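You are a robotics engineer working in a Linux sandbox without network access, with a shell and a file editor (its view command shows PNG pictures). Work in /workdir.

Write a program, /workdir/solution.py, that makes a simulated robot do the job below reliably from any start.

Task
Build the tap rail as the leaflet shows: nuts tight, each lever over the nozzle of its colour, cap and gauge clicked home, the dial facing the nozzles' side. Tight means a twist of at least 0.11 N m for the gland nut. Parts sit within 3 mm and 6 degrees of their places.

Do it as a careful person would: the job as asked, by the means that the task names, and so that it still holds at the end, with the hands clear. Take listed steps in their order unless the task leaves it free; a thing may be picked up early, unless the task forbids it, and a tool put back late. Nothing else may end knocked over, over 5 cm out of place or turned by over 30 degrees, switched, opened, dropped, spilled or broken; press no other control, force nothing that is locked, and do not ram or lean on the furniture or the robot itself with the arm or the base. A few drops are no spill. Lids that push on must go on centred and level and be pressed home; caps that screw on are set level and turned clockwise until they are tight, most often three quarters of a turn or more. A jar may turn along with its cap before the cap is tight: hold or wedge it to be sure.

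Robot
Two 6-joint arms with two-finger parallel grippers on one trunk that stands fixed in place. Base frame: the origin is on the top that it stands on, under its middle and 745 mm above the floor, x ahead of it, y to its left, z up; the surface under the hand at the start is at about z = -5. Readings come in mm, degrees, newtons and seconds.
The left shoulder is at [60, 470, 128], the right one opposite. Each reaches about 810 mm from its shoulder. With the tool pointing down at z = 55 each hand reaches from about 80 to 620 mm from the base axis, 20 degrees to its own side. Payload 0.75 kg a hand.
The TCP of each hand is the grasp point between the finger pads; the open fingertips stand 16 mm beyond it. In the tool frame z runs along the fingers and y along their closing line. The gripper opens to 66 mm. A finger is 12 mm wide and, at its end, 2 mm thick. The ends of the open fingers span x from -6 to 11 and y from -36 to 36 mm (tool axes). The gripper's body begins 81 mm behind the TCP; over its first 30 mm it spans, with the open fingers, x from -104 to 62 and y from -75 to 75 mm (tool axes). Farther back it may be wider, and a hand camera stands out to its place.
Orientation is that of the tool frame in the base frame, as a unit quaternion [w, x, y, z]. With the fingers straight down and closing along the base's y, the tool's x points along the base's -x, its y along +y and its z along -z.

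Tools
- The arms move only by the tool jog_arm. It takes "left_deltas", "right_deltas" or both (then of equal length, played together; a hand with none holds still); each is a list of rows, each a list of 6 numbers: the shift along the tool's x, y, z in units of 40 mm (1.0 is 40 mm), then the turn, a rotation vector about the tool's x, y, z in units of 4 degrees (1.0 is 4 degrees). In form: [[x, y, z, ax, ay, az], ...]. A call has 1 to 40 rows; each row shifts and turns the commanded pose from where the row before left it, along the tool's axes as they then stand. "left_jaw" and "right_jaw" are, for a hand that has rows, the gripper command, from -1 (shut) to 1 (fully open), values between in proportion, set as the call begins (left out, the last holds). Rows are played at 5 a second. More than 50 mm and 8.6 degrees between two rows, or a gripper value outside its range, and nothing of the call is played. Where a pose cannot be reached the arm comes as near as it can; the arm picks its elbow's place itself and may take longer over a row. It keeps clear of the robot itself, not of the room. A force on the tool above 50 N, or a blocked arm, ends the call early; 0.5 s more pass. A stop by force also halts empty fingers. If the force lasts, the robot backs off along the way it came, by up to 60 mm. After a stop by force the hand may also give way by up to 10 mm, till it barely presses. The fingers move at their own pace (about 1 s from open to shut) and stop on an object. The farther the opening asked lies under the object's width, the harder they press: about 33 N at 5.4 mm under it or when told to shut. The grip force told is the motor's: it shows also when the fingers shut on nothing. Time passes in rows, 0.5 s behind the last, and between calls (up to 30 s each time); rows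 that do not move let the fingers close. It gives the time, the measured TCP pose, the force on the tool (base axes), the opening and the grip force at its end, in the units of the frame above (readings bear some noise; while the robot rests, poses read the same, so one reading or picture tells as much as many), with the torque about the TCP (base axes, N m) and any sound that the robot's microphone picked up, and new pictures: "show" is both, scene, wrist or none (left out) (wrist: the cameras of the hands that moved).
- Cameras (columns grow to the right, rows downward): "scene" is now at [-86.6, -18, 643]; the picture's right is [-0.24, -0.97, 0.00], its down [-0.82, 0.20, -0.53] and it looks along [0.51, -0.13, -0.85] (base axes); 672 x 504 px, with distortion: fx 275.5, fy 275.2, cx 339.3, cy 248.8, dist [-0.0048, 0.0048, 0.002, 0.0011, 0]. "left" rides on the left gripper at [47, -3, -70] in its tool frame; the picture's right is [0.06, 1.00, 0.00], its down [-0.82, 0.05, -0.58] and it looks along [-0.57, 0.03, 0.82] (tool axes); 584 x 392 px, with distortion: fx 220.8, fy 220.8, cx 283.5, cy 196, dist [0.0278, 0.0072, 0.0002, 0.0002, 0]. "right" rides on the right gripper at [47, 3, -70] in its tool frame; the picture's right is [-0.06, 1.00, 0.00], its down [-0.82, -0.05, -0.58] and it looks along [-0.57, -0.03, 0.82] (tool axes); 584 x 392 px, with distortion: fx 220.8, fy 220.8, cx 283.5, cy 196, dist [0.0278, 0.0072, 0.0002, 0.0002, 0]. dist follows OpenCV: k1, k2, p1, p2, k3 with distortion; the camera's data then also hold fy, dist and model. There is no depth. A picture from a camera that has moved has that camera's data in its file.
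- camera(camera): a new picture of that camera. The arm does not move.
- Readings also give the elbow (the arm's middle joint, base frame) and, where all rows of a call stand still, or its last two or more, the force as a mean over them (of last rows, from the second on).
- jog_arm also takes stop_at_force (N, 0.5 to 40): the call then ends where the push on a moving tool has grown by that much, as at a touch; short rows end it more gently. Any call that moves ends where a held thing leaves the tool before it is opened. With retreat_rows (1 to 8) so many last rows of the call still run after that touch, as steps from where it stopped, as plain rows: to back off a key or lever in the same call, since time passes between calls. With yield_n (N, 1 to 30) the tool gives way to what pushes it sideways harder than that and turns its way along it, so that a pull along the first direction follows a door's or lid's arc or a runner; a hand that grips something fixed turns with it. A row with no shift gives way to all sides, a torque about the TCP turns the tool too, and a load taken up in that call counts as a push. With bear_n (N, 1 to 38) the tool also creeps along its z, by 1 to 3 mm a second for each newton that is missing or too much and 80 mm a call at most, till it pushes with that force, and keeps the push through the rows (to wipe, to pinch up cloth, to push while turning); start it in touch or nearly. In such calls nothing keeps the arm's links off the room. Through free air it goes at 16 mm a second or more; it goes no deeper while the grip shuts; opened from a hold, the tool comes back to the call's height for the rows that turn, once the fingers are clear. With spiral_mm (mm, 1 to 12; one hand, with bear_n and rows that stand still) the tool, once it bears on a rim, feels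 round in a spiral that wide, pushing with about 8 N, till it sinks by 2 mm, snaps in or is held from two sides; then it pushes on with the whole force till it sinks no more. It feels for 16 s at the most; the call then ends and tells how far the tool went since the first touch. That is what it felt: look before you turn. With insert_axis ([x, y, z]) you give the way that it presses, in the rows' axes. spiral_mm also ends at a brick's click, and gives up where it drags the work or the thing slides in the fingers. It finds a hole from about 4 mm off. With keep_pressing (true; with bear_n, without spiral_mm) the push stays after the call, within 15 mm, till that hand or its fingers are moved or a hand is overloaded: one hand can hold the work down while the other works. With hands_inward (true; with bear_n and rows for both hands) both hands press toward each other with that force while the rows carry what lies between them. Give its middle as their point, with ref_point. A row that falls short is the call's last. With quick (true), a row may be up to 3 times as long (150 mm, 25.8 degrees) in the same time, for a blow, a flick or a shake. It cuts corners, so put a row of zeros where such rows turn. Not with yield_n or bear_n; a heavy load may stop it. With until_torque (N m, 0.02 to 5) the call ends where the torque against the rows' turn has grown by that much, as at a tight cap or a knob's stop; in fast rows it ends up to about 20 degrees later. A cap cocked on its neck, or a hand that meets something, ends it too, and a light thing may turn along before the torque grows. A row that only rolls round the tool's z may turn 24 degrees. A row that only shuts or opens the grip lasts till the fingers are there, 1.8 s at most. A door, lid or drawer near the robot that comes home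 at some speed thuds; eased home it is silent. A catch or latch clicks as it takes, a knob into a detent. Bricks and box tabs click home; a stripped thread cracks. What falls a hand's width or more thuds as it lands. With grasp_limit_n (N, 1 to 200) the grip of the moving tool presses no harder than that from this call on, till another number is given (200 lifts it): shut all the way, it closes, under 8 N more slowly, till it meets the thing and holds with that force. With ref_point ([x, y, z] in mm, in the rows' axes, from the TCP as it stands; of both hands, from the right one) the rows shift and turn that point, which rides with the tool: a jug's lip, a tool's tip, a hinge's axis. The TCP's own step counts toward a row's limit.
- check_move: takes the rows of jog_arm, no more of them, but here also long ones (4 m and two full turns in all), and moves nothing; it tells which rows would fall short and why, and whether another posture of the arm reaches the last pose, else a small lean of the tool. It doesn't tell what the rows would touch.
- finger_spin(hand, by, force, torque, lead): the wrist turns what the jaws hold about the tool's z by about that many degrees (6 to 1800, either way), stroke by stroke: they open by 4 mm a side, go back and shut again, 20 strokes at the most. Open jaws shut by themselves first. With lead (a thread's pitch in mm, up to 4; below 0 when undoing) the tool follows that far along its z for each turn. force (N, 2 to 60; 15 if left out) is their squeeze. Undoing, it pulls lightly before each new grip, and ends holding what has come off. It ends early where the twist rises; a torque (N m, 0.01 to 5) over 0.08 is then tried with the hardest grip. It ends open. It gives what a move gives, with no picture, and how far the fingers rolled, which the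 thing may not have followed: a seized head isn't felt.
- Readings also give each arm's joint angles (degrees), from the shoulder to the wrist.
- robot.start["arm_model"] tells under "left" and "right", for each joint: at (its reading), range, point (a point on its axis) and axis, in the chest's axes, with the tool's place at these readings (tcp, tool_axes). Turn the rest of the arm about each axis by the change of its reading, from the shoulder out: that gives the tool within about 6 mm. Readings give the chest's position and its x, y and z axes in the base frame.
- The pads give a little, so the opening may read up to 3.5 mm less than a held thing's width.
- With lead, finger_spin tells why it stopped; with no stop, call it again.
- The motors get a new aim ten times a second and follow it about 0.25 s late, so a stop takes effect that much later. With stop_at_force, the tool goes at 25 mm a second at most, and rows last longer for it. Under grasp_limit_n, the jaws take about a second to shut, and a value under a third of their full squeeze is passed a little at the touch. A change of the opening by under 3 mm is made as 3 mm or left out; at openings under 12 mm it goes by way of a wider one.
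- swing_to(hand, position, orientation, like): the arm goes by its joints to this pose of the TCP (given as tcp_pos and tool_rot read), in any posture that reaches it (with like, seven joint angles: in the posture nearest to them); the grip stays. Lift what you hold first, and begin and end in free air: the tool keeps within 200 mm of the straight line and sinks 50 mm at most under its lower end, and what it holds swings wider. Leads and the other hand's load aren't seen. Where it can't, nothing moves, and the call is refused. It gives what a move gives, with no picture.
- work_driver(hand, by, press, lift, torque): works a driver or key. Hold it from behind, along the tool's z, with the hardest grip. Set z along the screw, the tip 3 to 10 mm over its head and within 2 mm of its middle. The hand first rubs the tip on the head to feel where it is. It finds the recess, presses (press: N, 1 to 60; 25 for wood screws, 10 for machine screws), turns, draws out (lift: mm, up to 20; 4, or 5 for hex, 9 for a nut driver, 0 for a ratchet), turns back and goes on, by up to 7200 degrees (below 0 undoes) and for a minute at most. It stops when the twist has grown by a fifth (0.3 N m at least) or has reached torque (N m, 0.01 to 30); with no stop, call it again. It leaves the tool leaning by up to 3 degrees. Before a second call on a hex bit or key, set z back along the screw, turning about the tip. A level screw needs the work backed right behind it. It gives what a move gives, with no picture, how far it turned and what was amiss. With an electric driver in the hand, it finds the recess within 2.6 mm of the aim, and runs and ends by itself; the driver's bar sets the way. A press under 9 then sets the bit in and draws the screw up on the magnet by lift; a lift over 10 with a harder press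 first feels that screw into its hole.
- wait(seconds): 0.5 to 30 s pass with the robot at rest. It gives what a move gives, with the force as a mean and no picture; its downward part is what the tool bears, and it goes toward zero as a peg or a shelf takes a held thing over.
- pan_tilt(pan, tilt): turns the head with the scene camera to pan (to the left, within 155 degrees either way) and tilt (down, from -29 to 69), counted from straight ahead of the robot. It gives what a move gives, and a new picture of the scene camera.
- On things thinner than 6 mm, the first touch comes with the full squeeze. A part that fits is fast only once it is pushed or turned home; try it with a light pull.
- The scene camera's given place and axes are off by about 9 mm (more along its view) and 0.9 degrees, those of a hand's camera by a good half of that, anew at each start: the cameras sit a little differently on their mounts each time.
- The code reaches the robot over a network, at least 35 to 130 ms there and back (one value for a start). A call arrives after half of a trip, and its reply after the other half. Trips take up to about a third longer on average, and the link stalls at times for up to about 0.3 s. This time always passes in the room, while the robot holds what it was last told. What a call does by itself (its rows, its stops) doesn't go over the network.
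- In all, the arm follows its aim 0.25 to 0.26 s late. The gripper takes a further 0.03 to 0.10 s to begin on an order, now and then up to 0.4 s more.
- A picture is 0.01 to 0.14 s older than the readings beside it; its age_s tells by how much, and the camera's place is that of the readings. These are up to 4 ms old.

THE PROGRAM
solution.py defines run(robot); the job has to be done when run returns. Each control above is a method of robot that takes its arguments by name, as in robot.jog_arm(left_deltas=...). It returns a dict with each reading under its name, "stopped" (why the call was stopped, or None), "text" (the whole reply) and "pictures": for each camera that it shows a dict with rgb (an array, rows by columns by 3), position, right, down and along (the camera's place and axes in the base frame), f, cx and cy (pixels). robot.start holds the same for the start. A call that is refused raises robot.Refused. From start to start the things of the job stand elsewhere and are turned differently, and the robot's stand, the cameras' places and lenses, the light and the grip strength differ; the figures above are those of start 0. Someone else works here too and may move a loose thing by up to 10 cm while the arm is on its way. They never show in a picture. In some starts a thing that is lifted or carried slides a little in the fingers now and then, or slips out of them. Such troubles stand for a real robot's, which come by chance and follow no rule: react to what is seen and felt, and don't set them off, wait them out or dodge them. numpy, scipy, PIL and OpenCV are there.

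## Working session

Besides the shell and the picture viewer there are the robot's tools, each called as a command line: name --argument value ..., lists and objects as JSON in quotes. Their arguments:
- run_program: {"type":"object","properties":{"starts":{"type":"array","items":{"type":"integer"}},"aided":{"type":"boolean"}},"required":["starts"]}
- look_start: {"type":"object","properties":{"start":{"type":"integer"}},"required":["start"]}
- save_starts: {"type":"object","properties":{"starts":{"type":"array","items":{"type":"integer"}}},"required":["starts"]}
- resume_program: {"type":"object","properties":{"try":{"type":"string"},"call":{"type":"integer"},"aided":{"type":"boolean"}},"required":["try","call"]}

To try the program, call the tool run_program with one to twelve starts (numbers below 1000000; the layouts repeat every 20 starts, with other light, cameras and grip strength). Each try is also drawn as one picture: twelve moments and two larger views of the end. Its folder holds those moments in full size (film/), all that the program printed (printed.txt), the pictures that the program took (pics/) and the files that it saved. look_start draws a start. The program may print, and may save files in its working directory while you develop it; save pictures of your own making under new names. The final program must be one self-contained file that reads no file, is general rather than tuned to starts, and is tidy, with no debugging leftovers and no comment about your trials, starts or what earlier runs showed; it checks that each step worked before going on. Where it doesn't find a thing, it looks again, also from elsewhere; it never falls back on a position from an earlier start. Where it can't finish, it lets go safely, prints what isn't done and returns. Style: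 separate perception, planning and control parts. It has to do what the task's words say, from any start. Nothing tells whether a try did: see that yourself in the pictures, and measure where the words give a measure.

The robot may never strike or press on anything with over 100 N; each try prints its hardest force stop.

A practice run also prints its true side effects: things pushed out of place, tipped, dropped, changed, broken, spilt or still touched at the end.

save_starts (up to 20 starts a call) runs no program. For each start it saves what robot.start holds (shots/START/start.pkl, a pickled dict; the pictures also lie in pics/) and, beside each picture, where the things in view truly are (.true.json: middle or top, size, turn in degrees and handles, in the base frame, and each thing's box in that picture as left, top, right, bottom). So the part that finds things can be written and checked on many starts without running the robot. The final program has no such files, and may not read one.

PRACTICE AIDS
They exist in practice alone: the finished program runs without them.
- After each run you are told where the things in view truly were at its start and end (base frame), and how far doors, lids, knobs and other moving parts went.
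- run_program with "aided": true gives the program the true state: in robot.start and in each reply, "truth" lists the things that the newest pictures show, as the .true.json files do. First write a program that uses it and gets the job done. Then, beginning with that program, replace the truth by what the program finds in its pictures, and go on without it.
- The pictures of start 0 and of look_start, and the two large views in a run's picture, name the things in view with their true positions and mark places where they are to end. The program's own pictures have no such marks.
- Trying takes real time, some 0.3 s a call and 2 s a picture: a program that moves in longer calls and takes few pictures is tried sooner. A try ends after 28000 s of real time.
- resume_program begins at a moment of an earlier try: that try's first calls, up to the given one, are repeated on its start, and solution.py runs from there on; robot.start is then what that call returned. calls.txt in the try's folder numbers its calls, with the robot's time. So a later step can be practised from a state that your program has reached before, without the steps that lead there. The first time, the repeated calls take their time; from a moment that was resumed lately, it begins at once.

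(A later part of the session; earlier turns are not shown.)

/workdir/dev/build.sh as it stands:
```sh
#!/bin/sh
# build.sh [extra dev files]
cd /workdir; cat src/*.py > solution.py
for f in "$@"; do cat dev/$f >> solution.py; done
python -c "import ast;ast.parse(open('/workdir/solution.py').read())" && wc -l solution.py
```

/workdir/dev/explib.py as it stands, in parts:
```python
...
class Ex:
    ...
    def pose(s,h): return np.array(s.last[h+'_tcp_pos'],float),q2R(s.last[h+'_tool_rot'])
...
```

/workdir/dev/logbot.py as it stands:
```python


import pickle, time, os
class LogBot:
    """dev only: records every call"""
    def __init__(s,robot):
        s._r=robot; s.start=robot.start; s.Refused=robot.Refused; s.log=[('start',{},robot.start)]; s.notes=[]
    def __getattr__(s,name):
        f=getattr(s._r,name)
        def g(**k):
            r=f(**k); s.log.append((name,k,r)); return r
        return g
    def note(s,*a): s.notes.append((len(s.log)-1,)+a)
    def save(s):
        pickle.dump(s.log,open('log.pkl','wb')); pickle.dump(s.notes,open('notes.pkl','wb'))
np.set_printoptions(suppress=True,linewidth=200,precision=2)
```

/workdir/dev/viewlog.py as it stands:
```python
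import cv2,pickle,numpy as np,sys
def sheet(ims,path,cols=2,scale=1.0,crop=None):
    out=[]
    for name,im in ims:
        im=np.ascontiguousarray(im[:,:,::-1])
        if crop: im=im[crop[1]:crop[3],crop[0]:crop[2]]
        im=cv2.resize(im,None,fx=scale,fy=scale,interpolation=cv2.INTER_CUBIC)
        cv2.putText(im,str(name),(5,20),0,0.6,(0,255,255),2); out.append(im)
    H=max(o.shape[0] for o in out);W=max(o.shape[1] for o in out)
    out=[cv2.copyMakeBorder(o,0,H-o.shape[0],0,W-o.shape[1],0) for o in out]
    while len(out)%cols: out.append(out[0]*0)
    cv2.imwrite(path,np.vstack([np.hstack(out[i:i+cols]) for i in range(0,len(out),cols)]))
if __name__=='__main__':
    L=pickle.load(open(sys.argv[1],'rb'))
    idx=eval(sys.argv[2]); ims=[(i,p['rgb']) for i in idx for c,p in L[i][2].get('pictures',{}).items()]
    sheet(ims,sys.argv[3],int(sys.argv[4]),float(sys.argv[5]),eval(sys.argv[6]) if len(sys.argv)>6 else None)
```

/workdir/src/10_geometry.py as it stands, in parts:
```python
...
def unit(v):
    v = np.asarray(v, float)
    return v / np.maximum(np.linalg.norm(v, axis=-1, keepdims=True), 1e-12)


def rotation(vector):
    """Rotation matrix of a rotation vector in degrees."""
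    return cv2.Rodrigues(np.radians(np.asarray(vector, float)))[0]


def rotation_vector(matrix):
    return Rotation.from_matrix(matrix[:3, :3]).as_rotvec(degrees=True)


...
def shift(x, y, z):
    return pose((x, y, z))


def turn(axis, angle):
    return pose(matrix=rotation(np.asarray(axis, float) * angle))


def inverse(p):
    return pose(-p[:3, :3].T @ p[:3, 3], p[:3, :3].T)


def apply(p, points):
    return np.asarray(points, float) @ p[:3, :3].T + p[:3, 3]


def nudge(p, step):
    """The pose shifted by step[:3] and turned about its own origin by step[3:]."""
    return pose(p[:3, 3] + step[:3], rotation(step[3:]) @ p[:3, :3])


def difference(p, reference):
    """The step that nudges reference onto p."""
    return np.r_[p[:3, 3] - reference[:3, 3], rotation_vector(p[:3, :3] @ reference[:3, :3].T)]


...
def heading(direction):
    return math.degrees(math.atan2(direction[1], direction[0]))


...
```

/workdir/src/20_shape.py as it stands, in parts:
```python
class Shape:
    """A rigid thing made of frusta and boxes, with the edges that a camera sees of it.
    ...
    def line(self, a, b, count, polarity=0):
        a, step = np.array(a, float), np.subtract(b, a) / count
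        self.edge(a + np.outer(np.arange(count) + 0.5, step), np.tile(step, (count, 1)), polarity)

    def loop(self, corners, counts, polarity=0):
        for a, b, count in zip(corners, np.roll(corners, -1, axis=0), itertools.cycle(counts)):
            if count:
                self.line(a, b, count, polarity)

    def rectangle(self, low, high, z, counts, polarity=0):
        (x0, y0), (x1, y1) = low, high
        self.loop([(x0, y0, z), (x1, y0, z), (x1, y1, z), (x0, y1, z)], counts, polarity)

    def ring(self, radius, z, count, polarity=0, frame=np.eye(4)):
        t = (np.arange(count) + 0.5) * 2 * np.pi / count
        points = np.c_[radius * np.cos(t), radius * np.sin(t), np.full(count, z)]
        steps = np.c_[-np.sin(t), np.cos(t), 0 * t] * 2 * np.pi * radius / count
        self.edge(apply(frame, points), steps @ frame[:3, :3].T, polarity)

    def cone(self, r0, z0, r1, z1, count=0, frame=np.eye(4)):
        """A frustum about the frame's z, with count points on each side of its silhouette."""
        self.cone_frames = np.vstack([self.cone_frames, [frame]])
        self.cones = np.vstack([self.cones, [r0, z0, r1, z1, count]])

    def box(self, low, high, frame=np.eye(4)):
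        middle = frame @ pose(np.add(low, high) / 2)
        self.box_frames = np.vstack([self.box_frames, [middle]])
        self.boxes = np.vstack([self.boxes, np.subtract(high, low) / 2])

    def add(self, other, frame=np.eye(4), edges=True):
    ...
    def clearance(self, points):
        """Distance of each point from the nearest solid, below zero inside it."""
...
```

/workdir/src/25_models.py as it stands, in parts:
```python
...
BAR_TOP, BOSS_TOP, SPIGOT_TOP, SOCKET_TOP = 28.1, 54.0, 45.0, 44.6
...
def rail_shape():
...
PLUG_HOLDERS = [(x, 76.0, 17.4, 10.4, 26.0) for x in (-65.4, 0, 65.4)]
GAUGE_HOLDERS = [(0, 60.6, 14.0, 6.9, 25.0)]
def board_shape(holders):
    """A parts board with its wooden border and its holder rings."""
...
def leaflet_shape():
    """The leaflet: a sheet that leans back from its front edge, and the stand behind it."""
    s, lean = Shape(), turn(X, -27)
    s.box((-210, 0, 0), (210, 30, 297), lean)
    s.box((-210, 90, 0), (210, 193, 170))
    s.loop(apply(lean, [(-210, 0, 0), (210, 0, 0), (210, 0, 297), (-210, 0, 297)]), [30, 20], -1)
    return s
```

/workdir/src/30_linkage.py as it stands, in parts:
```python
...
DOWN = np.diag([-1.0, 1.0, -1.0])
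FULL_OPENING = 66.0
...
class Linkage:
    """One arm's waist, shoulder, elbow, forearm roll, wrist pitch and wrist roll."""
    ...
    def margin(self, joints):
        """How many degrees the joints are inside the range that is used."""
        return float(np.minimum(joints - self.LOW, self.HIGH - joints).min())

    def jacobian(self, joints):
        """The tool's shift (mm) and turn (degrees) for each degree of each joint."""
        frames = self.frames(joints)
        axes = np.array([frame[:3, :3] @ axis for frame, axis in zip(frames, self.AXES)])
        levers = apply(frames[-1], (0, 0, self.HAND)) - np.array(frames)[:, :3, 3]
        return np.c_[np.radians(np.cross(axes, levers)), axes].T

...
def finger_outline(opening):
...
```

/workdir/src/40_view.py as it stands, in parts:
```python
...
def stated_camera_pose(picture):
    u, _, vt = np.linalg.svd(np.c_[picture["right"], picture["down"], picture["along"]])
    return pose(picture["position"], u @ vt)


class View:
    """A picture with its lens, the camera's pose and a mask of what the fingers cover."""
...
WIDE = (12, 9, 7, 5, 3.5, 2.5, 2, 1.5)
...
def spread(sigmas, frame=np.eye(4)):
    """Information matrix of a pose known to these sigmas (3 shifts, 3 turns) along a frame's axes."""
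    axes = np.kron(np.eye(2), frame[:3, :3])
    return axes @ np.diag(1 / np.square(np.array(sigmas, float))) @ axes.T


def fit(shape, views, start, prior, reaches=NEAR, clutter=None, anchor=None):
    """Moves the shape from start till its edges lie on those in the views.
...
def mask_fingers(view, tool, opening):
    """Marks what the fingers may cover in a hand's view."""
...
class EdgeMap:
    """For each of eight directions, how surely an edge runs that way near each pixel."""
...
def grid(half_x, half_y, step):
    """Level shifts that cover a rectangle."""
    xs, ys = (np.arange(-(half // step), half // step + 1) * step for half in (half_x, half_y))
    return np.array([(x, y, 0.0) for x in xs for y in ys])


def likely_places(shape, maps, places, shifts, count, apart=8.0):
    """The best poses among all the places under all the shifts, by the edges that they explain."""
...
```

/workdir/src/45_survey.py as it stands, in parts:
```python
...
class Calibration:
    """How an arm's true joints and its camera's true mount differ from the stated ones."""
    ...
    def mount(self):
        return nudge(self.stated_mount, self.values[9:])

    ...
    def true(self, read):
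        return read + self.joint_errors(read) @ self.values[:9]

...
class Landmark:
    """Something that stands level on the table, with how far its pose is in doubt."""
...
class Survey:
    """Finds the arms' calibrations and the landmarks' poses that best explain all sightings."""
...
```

View /workdir/v/a.png

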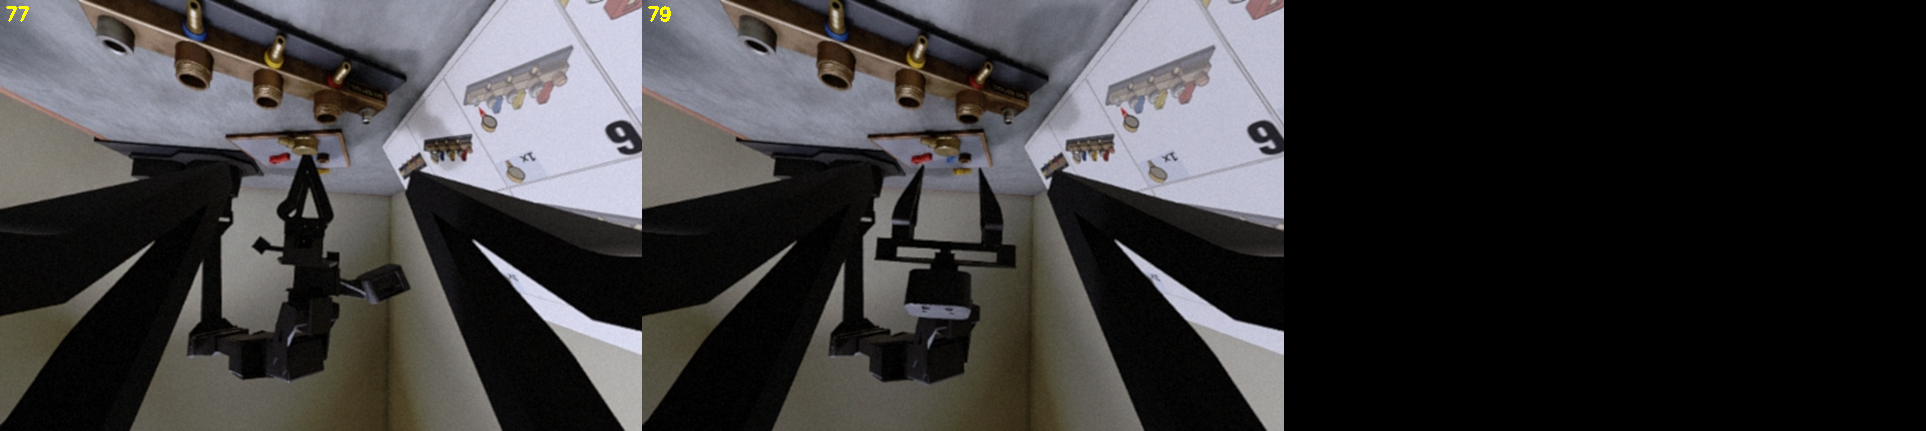

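```bash
cd /workdir && cat >> src/25_models.py <<'E'


def robot_shape():
    """What stands of the robot on the table: the head's pole and the arms' feet."""
    s = Shape()
    s.cone(62, -10, 62, 25)
    s.cone(40, 25, 40, 650)
    for y in (-470, 470):
        s.box((-140, y - 110, -10), (176, y + 110, 4))
        s.cone(104, 0, 104, 22, 0, shift(60, y, 0))
        s.cone(76, 22, 76, 165, 0, shift(60, y, 0))
    return s


def plug_shape():
    s = Shape()
    s.cone(8.2, 0, 10.1, 24.3, 8)
    s.cone(6, 24.3, 6, 45, 7)
    s.box((-4, -4, 45), (4, 4, 55))
    for radius, z, count in (8.2, 0, 18), (10.1, 24.3, 24), (6, 24.3, 10), (6, 45, 14):
        s.ring(radius, z, count)
    s.rectangle((-4, -4), (4, 4), 55, [4])
    for x, y in itertools.product((-4, 4), repeat=2):
        s.line((x, y, 45), (x, y, 55), 4)
    return s


def nut_shape():
    s = Shape()
    s.cone(18, 0, 18, 14, 4)
    s.ring(18, 0, 32)
    s.ring(17.2, 14, 36)
    s.ring(6.3, 14, 20, 1)
    s.ring(13, 0, 24, 1, turn(X, 180))
    return s


def cap_shape():
    s = Shape()
    s.cone(10.5, 0, 10.5, 16, 6)
    s.cone(10.5, 16, 6, 20)
    s.ring(10.5, 0, 24)
    s.ring(10.5, 16, 24)
    return s


def lever_shape():
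    """A lever, with its square hole about z and its handle toward -y."""
    s = Shape()
    s.box((-9.8, -10, 0), (9.8, 11, 14))
    s.box((-6.4, -45, 0), (6.4, -10, 14))
    side = [(9.8, 11), (9.8, -7.7), (5.8, -14.6), (6.7, -45)]
    plan = side + [(-x, y) for x, y in side[::-1]]
    for z in (0, 14):
        s.loop([(x, y, z) for x, y in plan], [7, 3, 10, 5, 10, 3, 7, 7])
    for frame in shift(0, 0, 14), turn(Y, 180):
        s.loop(apply(frame, [(-4.2, -4.2, 0), (4.2, -4.2, 0), (4.2, 4.2, 0), (-4.2, 4.2, 0)]), [4], 1)
    return s


def gauge_shape():
    """The gauge, with z from the tip of its stem upward and its dial toward -y."""
    s, body = Shape(), shift(0, 0, 51.3) @ turn(X, -90)
    s.cone(23.8, -11, 23.8, 11, 5, body)
    s.cone(24.8, -11, 24.8, -8, 0, body)
    s.ring(24.8, -11, 44, 0, body)
    s.ring(23.8, 11, 44, 0, body)
    s.cone(6, 0, 6, 16, 6)
    s.cone(9, 16, 9, 24, 4)
    s.cone(5, 24, 5, 28)
    for radius, z, count in (6, 0, 12), (9, 16, 16), (9, 24, 16):
        s.ring(radius, z, count)
    return s
E
cat >> src/30_linkage.py <<'E'


def hand_balls(opening):
    """Rows of x, y, z and radius in the tool frame that stand for the fingers and the gripper."""
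    balls = []
    for z in (17.5, 13, 8, 2, -5, -13, -22, -32, -44, -56, -70):
        back, front, thick = (np.interp(-z, [-17.5, 12, 48], v) for v in
                              ([-3, -12, -27], [9, 16, 28], [2.5, 12.6, 24]))
        for x in np.linspace(back, front, 3 if z > 0 else 5):
            for y in itertools.product((-1, 1), (0.51 * opening, 0.51 * opening + thick)):
                balls.append((x, y[0] * y[1], z, 0 if z > 0 else 1.5))
    balls += [(x, y, -93, 14) for x in (-12, 12) for y in range(-66, 67, 22)]
    balls += [(50, 0, -80, 19), (35, 0, -112, 16), (-55, 0, -115, 16), (0, 0, -135, 42), (0, 0, -195, 46)]
    balls += [(x, y, z, 21) for x, z in ((-80, -132), (-106, -124)) for y in (-18, 18)]
    return np.array(balls, float)
E
cat > src/70_arm.py <<'E'


# ----------------------------------------------------------------------------
# Control: the arms, with their soft and sticky joints.
# ----------------------------------------------------------------------------

class Setback(Exception):
    """A step didn't go as planned; looking again and another attempt may mend it."""


class Link:
    """The robot, and the last readings that it gave."""

    def __init__(self, robot):
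        self.robot, self.reading = robot, robot.start

    def call(self, control, **arguments):
        try:
            reply = getattr(self.robot, control)(**arguments)
        except self.robot.Refused as refusal:
            raise Setback(f"{control} was refused: {refusal}") from refusal
        if "left_tcp_pos" in reply:
            self.reading = reply
        return reply


class Arm:
    """Moves one arm to true joint angles by aiming past them as far as weight and friction need."""

    STIFFNESS = np.array([0.75, 4.4, 3.9, 0.18, 0.65, 0.18])
    BRISK, STEADY, SLOW = 40.0, 14.0, 3.0

    def __init__(self, link, side):
        self.link, self.side, self.linkage = link, side, Linkage(side)
        camera = stated_camera_pose(link.robot.start["pictures"][side])
        self.calibration = Calibration(self.linkage, inverse(self.stated_tool) @ camera)
        self.aim, self.goal = self.read, self.joints
        self.way, self.trim, self.push = np.zeros(6), np.zeros(6), np.zeros(6)
        self.load = None

    def _reading(self, name):
        return self.link.reading[f"{self.side}_{name}"]

    @property
    def stated_tool(self):
        return pose(self._reading("tcp_pos"), Rotation.from_quat(np.roll(self._reading("tool_rot"), -1)).as_matrix())

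    @property
    def read(self):
        return self.linkage.joints(self.stated_tool)

    @property
    def joints(self):
        return self.calibration.true(self.read)

    @property
    def tool(self):
        return self.linkage.tool(self.joints)

    @property
    def opening(self):
        return float(self._reading("gripper_width"))

    @property
    def force(self):
        return np.array(self._reading("ft_force"), float)

    def view(self, picture=None):
        picture = picture or self.link.call("camera", camera=self.side)["pictures"][self.side]
        view = View(picture, self.calibration.camera(self.read))
        mask_fingers(view, self.tool, self.opening)
        return view

    def take_over(self):
        """Commands the pose that the arm has, so that the command is known."""
        self.aim = self.read
        tool, flip = self.linkage.tool(self.aim), self.linkage.sign
        like = np.insert(self.aim * [flip, 1, 1, flip, 1, flip], 2, 0)
        quaternion = np.roll(Rotation.from_matrix(tool[:3, :3]).as_quat(), 1)
        self.link.call("swing_to", hand=self.side, position=tool[:3, 3].tolist(),
                       orientation=quaternion.tolist(), like=like.tolist())
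        self.goal, self.way, self.trim, self.push = self.joints, np.zeros(6), np.zeros(6), np.zeros(6)

    def _aim_for(self, joints, push):
        sag = self.linkage.sag(joints)
        droop = np.array([0, 0.3 - 2.4 * sag[1], -0.4, 0, 0.05, 0])
        friction = np.array([0.1, 0.12 + 0.8 * abs(sag[1]), 0.28, 0.14, 0.22, 0.17])
        torque = self.linkage.jacobian(joints).T @ np.r_[np.degrees(push[:3]) / 1000, push[3:]]
        return self.calibration.read(joints) + droop + friction * self.way + self.trim + torque / self.STIFFNESS

    def _rows_to(self, aim):
        step = inverse(self.linkage.tool(self.aim)) @ self.linkage.tool(aim)
        row = np.r_[step[:3, 3] / 40, rotation_vector(step) / 4]
        if np.linalg.norm(row[:3]) > 1.2 or np.linalg.norm(row[3:]) > 2.1:
            return self._rows_to((self.aim + aim) / 2) + self._rows_to(aim)
        self.aim = aim
        return [row.tolist()]

    def _play(self, rows, opening=None, **options):
        if opening is not None:
            options[f"{self.side}_jaw"] = float(np.clip(2 * opening / FULL_OPENING - 1, -1, 1))
        for first in range(0, len(rows), 40):
            reply = self.link.call("jog_arm", **{f"{self.side}_deltas": rows[first:first + 40]}, **options)
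            if reply["stopped"] or "out of reach" in reply["text"]:
                self.aim, self.goal = self.read, self.joints
                self.way, self.trim, self.push = np.zeros(6), np.zeros(6), np.zeros(6)
                raise Setback(f"the {self.side} arm was stopped: {reply['stopped'] or 'out of reach'}")
        return reply

    def follow(self, path, pace=BRISK, push=np.zeros(6), rest=0, **options):
        """Goes through these joint angles at up to pace mm a row, while its push (N, N m) changes to push."""
        path = np.vstack([self.goal, path])
        tools = [self.linkage.tool(joints) for joints in path]
        steps = np.array([difference(b, a) for a, b in zip(tools, tools[1:])])
        lengths = np.maximum(np.linalg.norm(steps[:, :3], axis=1), 5 * np.linalg.norm(steps[:, 3:], axis=1))
        marks = np.r_[0, np.cumsum(lengths + 1e-6)]
        effort = max(marks[-1], np.linalg.norm((push - self.push) * [1, 1, 1, 50, 50, 50]))
        for count in itertools.count(1):
            speeds = np.minimum(np.minimum(np.arange(count), np.arange(count)[::-1]) + 1, 3) * pace / 3
            if speeds.sum() >= effort:
                break
        rows = []
        for share in np.cumsum(speeds) / speeds.sum():
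            joints = np.array([np.interp(share * marks[-1], marks, column) for column in path.T])
            self.way = np.clip(self.way + (joints - self.goal) / 0.15, -1, 1)
            self.goal = joints
            rows += self._rows_to(self._aim_for(joints, self.push + share * (push - self.push)))
        self.push = push
        return self._play(rows + [[0.0] * 6] * rest, **options)

    def slide(self, tool, pace=STEADY, **options):
        """Takes the tool to this pose in a straight line."""
        return self.follow(straight_path(self.linkage, self.goal, tool), pace, **options)

    def learn(self, gain=0.8):
        """Corrects the aim for what the joints, in free air, are now off their goal."""
        error = self.goal - self.joints
        spent = self.way * np.sign(error) > 0.6
        self.trim += gain * error * np.where(spent, 1.0, 0.4)
        self.way = np.clip(self.way + np.where(np.abs(error) > 0.1, error, 0) / 0.4, -1, 1)

    def settle(self, tolerance=0.5, tries=8):
        """Works the tool up to its goal; tells whether it got within tolerance mm sideways."""
        for attempt in range(tries + 1):
            error = difference(self.tool, self.linkage.tool(self.goal))
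            if max(np.linalg.norm(error[:2]), abs(error[2]) / 2.5, np.linalg.norm(error[3:]) / 1.5) < tolerance:
                return True
            if attempt < tries:
                self.learn()
                self.follow([self.goal], self.SLOW)
        return False

    def grip(self, opening, **options):
        rows = 2 + math.ceil(abs(self.opening - opening) / 16)
        return self._play([[0.0] * 6] * rows, opening, **options)
E
cat > src/60_paths.py <<'E'


# ----------------------------------------------------------------------------
# Planning: free ways for an arm, places to look from, and grasps.
# ----------------------------------------------------------------------------

def straight_path(linkage, joints, tool):
    start = linkage.tool(joints)
    step = difference(tool, start)
    count = math.ceil(max(np.linalg.norm(step[:3]) / 8, np.linalg.norm(step[3:]) / 4, 1))
    return [linkage.joints(nudge(start, step * (k + 1) / count)) for k in range(count)]


def polar(linkage, joints):
    """A posture as waist angle, the wrist's reach and height, and the hand's three angles."""
    wrist = linkage.frames(joints)[4][:3, 3] - linkage.shoulder
    return np.array([joints[0], math.hypot(*wrist[:2]), wrist[2], joints[3], joints[[1, 2, 4]].sum(), joints[5]])


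def from_polar(linkage, values):
    waist, reach, height, forearm, pitch, roll = values
    reach = min(reach, math.sqrt(594 ** 2 - height ** 2))
    wrist = linkage.shoulder + rotation(Z * waist) @ (reach, 0, height)
    _, shoulder, elbow = linkage.joints(pose(wrist - Z * linkage.HAND, DOWN))[:3]
    return np.array([waist, shoulder, elbow, forearm, np.clip(pitch - shoulder - elbow, 14, 120), roll])


class Space:
    """The room that is left for one arm, with its fingers at some opening and what they hold."""

    def __init__(self, linkage, obstacles, opening, load=np.zeros((0, 3))):
        self.linkage, self.obstacles = linkage, obstacles
        self.balls = np.vstack([hand_balls(opening), np.c_[load, np.zeros(len(load))]])

    def gap(self, joints):
        frames = self.linkage.frames(joints)
        hand = apply(frames[-1] @ shift(0, 0, self.linkage.HAND), self.balls[:, :3])
        forearm = apply(frames[3], np.outer([130, 190, 250], Z))
        radii = np.r_[self.balls[:, 3], 35, 35, 40]
        return float((self.obstacles.clearance(np.vstack([hand, forearm])) - radii).min())

    def route(self, start, end, margin=14.0):
        """The lowest way from one posture to another that keeps clear, or the one that comes nearest to it."""
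        a, b = polar(self.linkage, start), polar(self.linkage, end)
        first, last = min(self.gap(start), margin) - 1, min(self.gap(end), margin) - 1
        best, best_lack = None, np.inf
        for rise, inward in (0, 0), (25, 0), (55, 0), (90, 0), (90, 110), (140, 60), (140, 200), (200, 200):
            over = [np.r_[p[0], max(p[1] - inward, min(p[1], 260)), min(max(a[2], b[2]) + rise, 430), p[3:]]
                    for p in (a, b)]
            path, corners = [], [a] + (over if rise else []) + [b]
            for p, q in zip(corners, corners[1:]):
                count = math.ceil(np.abs((q - p) / [2.5, 18, 12, 7, 5, 12]).max() + 1e-6)
                path += [from_polar(self.linkage, p + (q - p) * (k + 1) / count) for k in range(count)]
            path[-1] = end
            index = np.arange(len(path))
            wanted = np.minimum(np.minimum(first + 4 * (index + 1), last + 4 * index[::-1]), margin)
            lack = max(want - self.gap(joints) for want, joints in zip(wanted, path))
            if lack <= 0:
                return path
            if lack < best_lack:
                best, best_lack = path, lack
        return best if best_lack < margin / 2 else None


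def viewpoint(mount, target, yaw, away, lean=(0, 0), dip=14.0):
    """The tool pose whose camera, away mm from target, sees it dip degrees off the tool's axis."""
    matrix = rotation(np.r_[lean, 0]) @ rotation(Z * yaw) @ DOWN
    sight = matrix @ (-math.sin(math.radians(dip)), 0, math.cos(math.radians(dip)))
    return pose(target - away * sight - matrix @ mount[:3, 3], matrix)
E
python - <<'E'
import sys; sys.path.insert(0,'/workdir/dev')
from c2 import *
print(len(hand_balls(40)))
E
```

```text
211
```

```bash
cd /workdir && cat > src/50_bench.py <<'E'


RAIL = rail_shape()


def find_large(shape, edges, middle, half_size, yaws):
    """Fits of a large thing anywhere in a rectangle of the table, the best first."""
    places = [pose((*middle, 0), rotation(Z * yaw)) for yaw in yaws]
    starts = likely_places(shape, [edges], places, grid(*half_size, 8), 6, apart=12)
    if yaws[-1] - yaws[0] > 170:
        starts += [start @ turn(Z, 180) for start in starts]
    fits = [fit(shape, [edges.view], start, spread([20, 20, 4, 1, 1, 6]), (4, 3, 2.5, 2, 1.5)) for start in starts]
    return sorted(fits, key=lambda found: -found.support)


def find_near(shape, view, guess, reach, yaws=(-4, 0, 4), clutter=None):
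    """The best fit of a large thing that stands within about reach mm of guess."""
    edges, starts = EdgeMap(view, 3), []
    for yaw in yaws:
        starts += likely_places(shape, [edges], [guess @ turn(Z, yaw)], grid(reach, reach, 3), 1)
    fits = [fit(shape, [view], start, spread([8, 8, 8, 2, 2, 2]), WIDE[2:], clutter) for start in starts]
    return max(fits, key=lambda found: found.support)


def find_fingers(view, opening):
    """Where the fingers stand in a view whose camera is placed in the tool's frame."""
    shape, prior = finger_outline(opening), spread([7, 7, 7, 0.6, 0.6, 0.6])
    fits = [fit(shape, [view], shift(x, 0, 0), prior, (24, 18, 14) + WIDE) for x in (0, -8, 8)]
    return max(fits, key=lambda found: found.support)


class Bench:
    """What is known of the things on the table."""

    def __init__(self, rail, boards, leaflet):
        self.rail, self.boards, self.leaflet = rail, boards, leaflet
        self.parts = []

    @property
    def table(self):
        return self.rail.pose[2, 3]

    def obstacles(self, without=()):
        result = robot_shape()
        result.box((-2000, -2000, self.table - 100), (2000, 2000, self.table))
        for thing in [self.rail, self.leaflet, *self.boards.values(), *self.parts]:
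            if thing not in without and thing.pose is not None:
                result.add(thing.shape, thing.pose, edges=False)
        return result


def first_look(view):
    """The rail, the boards and the leaflet as the head's camera shows them."""
    edges, half_turn, doubt = EdgeMap(view, 2), range(0, 180, 5), [25, 25, 10, 4]
    boards = {}
    for side, y, holders in ("left", 290, PLUG_HOLDERS), ("right", -290, GAUGE_HOLDERS):
        shape = board_shape(holders)
        boards[side] = Landmark(shape, level(find_large(shape, edges, (300, y), (200, 200), half_turn)[0].pose), doubt)
    rail = find_large(RAIL, edges, (290, 0), (180, 240), half_turn)[0]
    leaflet = find_large(leaflet_shape(), edges, (480, 0), (160, 240), range(-130, -49, 3))[0]
    return Bench(Landmark(RAIL, level(rail.pose), doubt), boards, Landmark(leaflet_shape(), level(leaflet.pose), doubt))
E
cat >> src/10_geometry.py <<'E'


def level(p, z=0.0):
    """The upright pose at height z with the same place and heading."""
    return pose((*p[:2, 3], z), rotation(Z * heading(p[:3, 0])))
E
cat > src/80_hand.py <<'E'


class Crew:
    """Both arms at one bench: one works while the other keeps out of its way."""

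    def __init__(self, robot):
        self.link = Link(robot)
        self.arms = {side: Arm(self.link, side) for side in ("left", "right")}
        self.survey = Survey(arm.calibration for arm in self.arms.values())
        self.bench, self.head, self.busy = None, None, None

    def space(self, arm, opening=None, without=()):
        load = np.zeros((0, 3))
        if arm.load is not None:
            load, without = apply(arm.load.grasp, arm.load.shape.points[::3]), (*without, arm.load)
        obstacles = robot_shape() if self.bench is None else self.bench.obstacles(without)
        return Space(arm.linkage, obstacles, arm.opening if opening is None else opening, load)

    def travel(self, arm, tool, opening=None, **options):
        """Takes the tool to this pose by a free way, after the other arm has made room."""
        if self.busy not in (None, arm):
            self.park(self.busy)
        self.busy = arm
        path = self.space(arm, max(arm.opening, opening or 0)).route(arm.goal, arm.linkage.joints(tool))
        if path is None:
            raise Setback(f"no free way for the {arm.side} arm")
        return arm.follow(path, opening=opening, **options)

    def park(self, arm):
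        self.travel(arm, pose((230, -440 * arm.linkage.sign, 280), DOWN))
        self.busy = None

    def choose_view(self, arm, target, wishes, opening=FULL_OPENING):
        """The first of the wished (wrist roll, distance, outward lean, sideways lean) that the arm can take."""
        space, outward = self.space(arm, opening), unit((target - arm.linkage.shoulder) * [1, 1, 0])
        for roll, away, out, side in wishes:
            lean = side * outward + out * np.cross(outward, Z)
            tool = viewpoint(arm.calibration.mount, target, heading(outward) - roll, away, lean[:2])
            joints = arm.linkage.joints(tool)
            if arm.linkage.margin(joints) > 0 and space.gap(joints) > 22:
                return tool
        return None

    def look_from(self, arm, tool, opening=FULL_OPENING):
        reply = self.travel(arm, tool, opening, rest=1, show="wrist")
        return arm.view(reply["pictures"][arm.side])

    def look_with_head(self):
        return View(self.link.call("pan_tilt", pan=0, tilt=58)["pictures"]["scene"])

    def calibrate_mount(self, arm):
        for opening in (44, FULL_OPENING):
            picture = arm.grip(opening, show="wrist")["pictures"][arm.side]
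            view = View(picture, arm.calibration.mount)
            found = find_fingers(view, arm.opening)
            print("fingers", found.support)
            if found.support > 0.7:
                self.survey.add(arm.calibration, None, None, view, found)

    def sight(self, arm, landmark, view, known):
        """Fits a landmark in a view and lets the survey learn from it."""
        yaws = (-3, 0, 3) if landmark in self.survey.landmarks else (-4, 0, 4, 176, 180, 184)
        found = find_near(landmark.shape, view, landmark.pose, 12 if known else 42, yaws)
        print("sight", arm.side, round(found.support, 2), round(found.length), difference(found.pose, landmark.pose))
        if found.support < 0.55 or found.length < 500:
            return False
        if landmark not in self.survey.landmarks:
            landmark.pose = landmark.guess = level(found.pose, self.bench.table)
        self.survey.add(arm.calibration, arm.read, landmark, view, found)
        arm.goal = arm.goal
        return True

    def calibrate(self, arm):
        """Looks at the rail from many postures, which shows how the joints' readings are off."""
        rail, seen = self.bench.rail, 0
        postures = [(90, 240, 0, 0), (150, 190, 10, 18), (40, 190, 25, 0), (0, 180, 8, -18),
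                    (-50, 170, 0, 0), (-100, 200, 25, 12), (-150, 170, 5, -8), (-80, 150, 0, 0)]
        for roll, away, out, side in postures:
            middle = apply(rail.pose, (0, 0, BAR_TOP))
            wishes = [(roll, away + farther, out + more, side) for more in range(0, 41, 5) for farther in (0, 30)]
            tool = self.choose_view(arm, middle, wishes)
            if tool is not None:
                seen += self.sight(arm, rail, self.look_from(arm, tool), seen >= 3)
        return seen
E
cat > dev/e6.py <<'E'

def run(robot):
    b=LogBot(robot); c=Crew(b); tr=robot.start['truth']
    try:
        for arm in c.arms.values(): arm.take_over(); c.park(arm)
        c.head=c.look_with_head(); b.note('head'); tr=b.log[-1][2]['truth']; c.bench=first_look(c.head)
        for side in('right','left'):
            arm=c.arms[side]; c.calibrate_mount(arm); c.calibrate(arm)
            board=c.bench.boards[side]; mid=apply(board.pose,(0,0,10)); out=unit((mid-arm.linkage.shoulder)*[1,1,0]); tan=np.cross(Z,out); n=0
            for roll,d in((90,-110*tan),(90,0*tan),(90,110*tan),(0,110*out),(0,0*out),(0,-110*out)):
                tool=c.choose_view(arm,mid+d,[(roll,290,o,0) for o in(0,8,-8,16,-16,24,-24)])
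                if tool is None: print('no view'); continue
                v=c.look_from(arm,tool); b.note('over',side); n+=c.sight(arm,board,v,n>=1)
            for t in tr:
                if 'rail' in t['name'] or t['centre'][1]*arm.linkage.sign>0: continue
                r0=np.clip(arm.goal[5],-100,100)
                for roll,o,s in((r0,0,0),(r0+(60 if r0<0 else -60),25,0)):
                    tool=c.choose_view(arm,np.array(t['centre'],float),[(roll+dr,aw,o*k,s) for aw in(160,185,210) for k in(1,-1) for dr in(0,40,-40,80,-80)])
                    if tool is None: print('no view',t['name']); continue
                    c.look_from(arm,tool); b.note('close',side,t)
            print(side,arm.calibration.values)
        c.park(c.busy)
    finally:
        if c.bench: pickle.dump(dict(cal={h:(a.calibration.values,a.calibration.stated_mount) for h,a in c.arms.items()},rail=c.bench.rail.pose,boards={h:m.pose for h,m in c.bench.boards.items()},leaflet=c.bench.leaflet.pose,truth=tr),open('state.pkl','wb'))
        b.save()
E
dev/build.sh logbot.py e6.py
```

```text
1188 solution.py
```

run_program --starts '[0,3]' --aided true

```text
start 0: the program ran to its end; ended at 170 s after 61 calls; force stops 0; side effects: none; picture: runs/008_start0/film.png
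truly, at the start (base frame, mm): tap rail middle [255.0, -63.0, 22.0], turned 158.0 degrees; taper plug middle [369.0, 226.0, 32.0], turned 14.0 degrees; red tap lever middle [239.0, -352.0, 12.0], turned 134.0 degrees; taper plug middle [187.0, 124.0, 32.0], turned -41.0 degrees; yellow tap lever middle [336.0, -438.0, 11.0], turned 45.0 degrees; taper plug middle [358.0, 332.0, 22.0], turned -125.0 degrees; blue tap lever middle [303.0, -324.0, 12.0], turned -6.0 degrees; gland nut middle [357.0, 129.0, 12.0], turned 130.0 degrees; gland nut middle [246.0, 317.0, 12.0], turned -12.0 degrees; gland nut middle [265.0, 168.0, 12.0], turned -83.0 degrees; blanking cap middle [198.0, 294.0, 15.0], turned 74.0 degrees; pressure gauge middle [282.0, -255.0, 16.0], turned 65.0 degrees; tap rail parts board middle [260.0, 221.0, 8.0], turned -89.0 degrees; tap rail leaflet middle [528.0, -64.0, 127.0], turned -87.0 degrees; tap rail parts board middle [274.0, -347.0, 7.0], turned -75.0 degrees
truly, at the end (base frame, mm): tap rail middle [255.0, -63.0, 22.0], turned 158.0 degrees; taper plug middle [369.0, 226.0, 32.0], turned 14.0 degrees; red tap lever middle [239.0, -352.0, 12.0], turned 134.0 degrees; taper plug middle [187.0, 124.0, 32.0], turned -41.0 degrees; yellow tap lever middle [336.0, -438.0, 11.0], turned 45.0 degrees; taper plug middle [358.0, 332.0, 22.0], turned -125.0 degrees; blue tap lever middle [303.0, -324.0, 12.0], turned -6.0 degrees; gland nut middle [357.0, 129.0, 12.0], turned 130.0 degrees; gland nut middle [246.0, 317.0, 12.0], turned -12.0 degrees; gland nut middle [265.0, 168.0, 12.0], turned -83.0 degrees; blanking cap middle [198.0, 294.0, 15.0], turned 74.0 degrees; pressure gauge middle [282.0, -255.0, 16.0], turned 65.0 degrees;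 tap rail parts board middle [274.0, -347.0, 7.0], turned -75.0 degrees; tap rail parts board middle [260.0, 221.0, 8.0], turned -89.0 degrees
fingers 0.9792272754480942
fingers 0.9145541961312342
sight right 0.75 1506 [-10.83   0.14  -6.8    0.64   1.35  -1.99]
sight right 0.88 1819 [-0.63  1.39 -0.09  0.07  1.   -0.09]
sight right 0.76 1473 [-0.47 -0.17  1.06  0.07 -0.06  0.08]
sight right 0.76 2105 [-0.45 -0.76  0.02 -0.32  0.14 -0.02]
sight right 0.78 1442 [-0.3   0.29 -0.57  0.12  0.08  0.04]
sight right 0.8 1393 [ 0.27 -0.75  0.68 -0.27 -0.03  0.07]
sight right 0.81 1656 [ 0.5   0.02 -0.19  0.04 -0.31 -0.06]
sight right 0.74 1477 [-0.4   0.55 -0.54  0.13  0.25  0.06]
sight right 0.91 553 [-0.53 -7.93 -7.25  0.64  0.35  0.35]
sight right 0.87 878 [ 0.19 -1.   -1.5  -0.22 -0.15  0.08]
sight right 0.88 800 [-0.39  0.22  0.09 -0.32 -0.04 -0.08]
sight right 0.87 583 [-0.09  0.3  -1.96 -0.07 -0.27  0.06]
sight right 0.87 813 [ 0.43  0.22 -0.49  0.05 -0.28  0.02]
sight right 0.8 901 [ 0.31 -0.07  0.9  -0.05  0.14 -0.07]
right [ 0.05  1.34 -0.78 -1.7   0.75 -1.9  -0.67 -0.78  0.26 -4.89  3.38 -3.68 -1.25 -0.02  0.43]
fingers 0.9675068088602254
fingers 0.930973194709963
sight left 0.81 1786 [-2.03  1.47 -2.21  0.79 -1.05  0.66]
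sight left 0.76 1784 [ 0.08  0.37 -1.35  0.39  0.07  0.08]
sight left 0.7 2230 [-0.19  1.4  -1.15 -0.02 -0.29  0.41]
sight left 0.8 1734 [ 0.25  0.05 -0.18  0.47 -0.44  0.29]
sight left 0.73 1524 [ 0.05 -0.05 -0.32  0.23 -0.42 -0.01]
sight left 0.74 1726 [-0.19  0.53 -1.02  0.17 -0.38  0.06]
sight left 0.85 2246 [-0.27 -0.16  0.22  0.38 -0.07  0.  ]
sight left 0.71 1566 [ 0.1  -0.22 -0.22  0.1  -0.12 -0.06]
sight left 0.91 500 [-12.39  -1.16  -8.24   0.75  -1.1    0.18]
sight left 0.7 1231 [-5.42 -1.31 -4.13  0.02 -2.75 -0.3 ]
sight left 0.73 1062 [-4.87 -2.92 -2.81 -0.97 -1.71  0.32]
sight left 0.76 748 [-3.33  0.97  1.69  0.61  1.31 -0.11]
sight left 0.72 1160 [-0.98 -1.42  1.22 -0.01  0.59 -0.06]
sight left 0.74 1002 [ 4.85 -3.27 -3.91 -1.77  1.08 -0.64]
left [ 0.82  0.41 -1.12 -1.35  0.07  0.94 -0.24  0.88  0.3  -4.12 -2.16  3.46  0.03  0.41  0.74]

start 3: the program ran to its end; ended at 167 s after 61 calls; force stops 0; side effects: none; picture: runs/008_start3/film.png
truly, at the start (base frame, mm): tap rail middle [343.0, 81.0, 26.0], turned -40.0 degrees; taper plug middle [322.0, 501.0, 9.0], turned 25.0 degrees; red tap lever middle [483.0, -246.0, 16.0], turned -157.0 degrees; taper plug middle [359.0, 323.0, 37.0], turned -61.0 degrees; yellow tap lever middle [487.0, -141.0, 13.0], turned -125.0 degrees; taper plug middle [414.0, 368.0, 27.0], turned 164.0 degrees; blue tap lever middle [429.0, -258.0, 16.0], turned 163.0 degrees; gland nut middle [331.0, 387.0, 16.0], turned -33.0 degrees; gland nut middle [228.0, 416.0, 16.0], turned 121.0 degrees; gland nut middle [239.0, 252.0, 16.0], turned -109.0 degrees; blanking cap middle [163.0, 356.0, 10.0], turned 94.0 degrees; pressure gauge middle [235.0, -130.0, 15.0], turned 163.0 degrees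; tap rail parts board middle [294.0, 356.0, 12.0], turned -82.0 degrees; tap rail parts board middle [373.0, -199.0, 12.0], turned -82.0 degrees; tap rail leaflet middle [607.0, 69.0, 132.0], turned -80.0 degrees
truly, at the end (base frame, mm): tap rail middle [343.0, 81.0, 26.0], turned -40.0 degrees; taper plug middle [322.0, 501.0, 9.0], turned 25.0 degrees; red tap lever middle [483.0, -246.0, 16.0], turned -157.0 degrees; taper plug middle [359.0, 323.0, 37.0], turned -61.0 degrees; yellow tap lever middle [487.0, -141.0, 13.0], turned -125.0 degrees; taper plug middle [414.0, 368.0, 27.0], turned 164.0 degrees; blue tap lever middle [429.0, -258.0, 16.0], turned 163.0 degrees; gland nut middle [331.0, 387.0, 16.0], turned -33.0 degrees; gland nut middle [228.0, 416.0, 16.0], turned 121.0 degrees; gland nut middle [239.0, 252.0, 16.0], turned -109.0 degrees; blanking cap middle [163.0, 356.0, 10.0], turned 94.0 degrees; pressure gauge middle [235.0, -130.0, 15.0], turned 163.0 degrees; tap rail parts board middle [294.0, 356.0, 12.0], turned -82.0 degrees; tap rail parts board middle [373.0, -199.0, 12.0], turned -82.0 degrees
fingers 0.9778577030153902
fingers 0.9879221130725956
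sight right 0.82 1719 [23.54  1.28  4.18  0.2  -2.52  0.91]
sight right 0.82 1983 [ 0.62 -0.28 -1.65  0.23 -0.31 -0.21]
sight right 0.76 1638 [ 0.21 -0.81 -0.66  0.15 -0.5  -0.23]
sight right 0.75 1931 [-0.52  0.15  0.25  0.04  0.2   0.26]
sight right 0.83 1594 [ 0.26  0.26 -0.14  0.04  0.13  0.13]
sight right 0.8 1560 [ 0.33  0.01 -0.28  0.18 -0.23 -0.07]
sight right 0.83 1952 [ 0.29 -0.44  0.07 -0.39  0.07 -0.03]
sight right 0.77 1409 [-0.13  0.55 -0.8   0.33  0.24  0.06]
sight right 0.87 622 [ 9.89 -7.09 -3.46  0.32 -0.15  0.36]
sight right 0.89 911 [ 1.58 -0.42 -2.3  -0.12 -0.26 -0.01]
sight right 0.84 847 [ 0.02  0.5   0.11  0.16  0.14 -0.02]
sight right 0.9 593 [-0.23 -0.83 -1.92 -0.36 -0.32 -0.08]
sight right 0.91 837 [ 1.06  0.69 -0.22 -0.04 -0.44 -0.02]
sight right 0.89 928 [ 1.41  1.    2.21  0.01 -0.25 -0.02]
right [ -0.33   0.56  -2.22   2.22   1.27   1.48   0.14   2.22   0.27 -10.27  -4.46   6.89   0.46  -0.22  -0.1 ]
fingers 0.9335764402526483
fingers 0.9085217637454032
sight left 0.7 2026 [-9.41 -7.73  7.62 -2.75  4.36 -3.27]
sight left 0.73 1784 [-0.5  -1.35  1.14  0.2  -0.   -0.21]
sight left 0.55 1657 [-0.86  1.47  0.17  0.28  0.56  0.52]
sight left 0.66 1470 [-1.13 -0.51  0.89 -0.28  1.    0.36]
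sight left 0.71 1507 [-0.25  0.53  0.08  0.1   0.51  0.09]
sight left 0.69 2239 [-0.14  0.06 -0.35  0.07  0.32 -0.04]
sight left 0.72 1578 [-1.05  0.89 -1.39  0.36  0.65  0.06]
sight left 0.79 1961 [ 0.1   0.45  0.23  0.05 -0.02  0.05]
sight left 0.87 410 [22.36  3.46 -6.03  0.12 -0.24 -0.68]
sight left 0.57 1178 [ 21.36   3.45  -7.61   0.91  -0.23 179.25]
sight left 0.66 1054 [-0.22 -1.33 -1.05 -0.36  0.43 -0.06]
sight left 0.89 515 [ 0.73 -0.69 -1.3  -0.61  0.47 -0.12]
sight left 0.58 1282 [ 1.54 -1.09 -0.08 -0.27  0.06 -0.08]
sight left 0.59 1140 [-0.7  -0.1   1.56  0.37  0.72  0.02]
left [-2.02  1.35 -1.06  5.05 -0.41 -4.13  0.05 -0.34  0.74 -1.17 -1.7   2.49 -0.06  0.04 -0.01]
```

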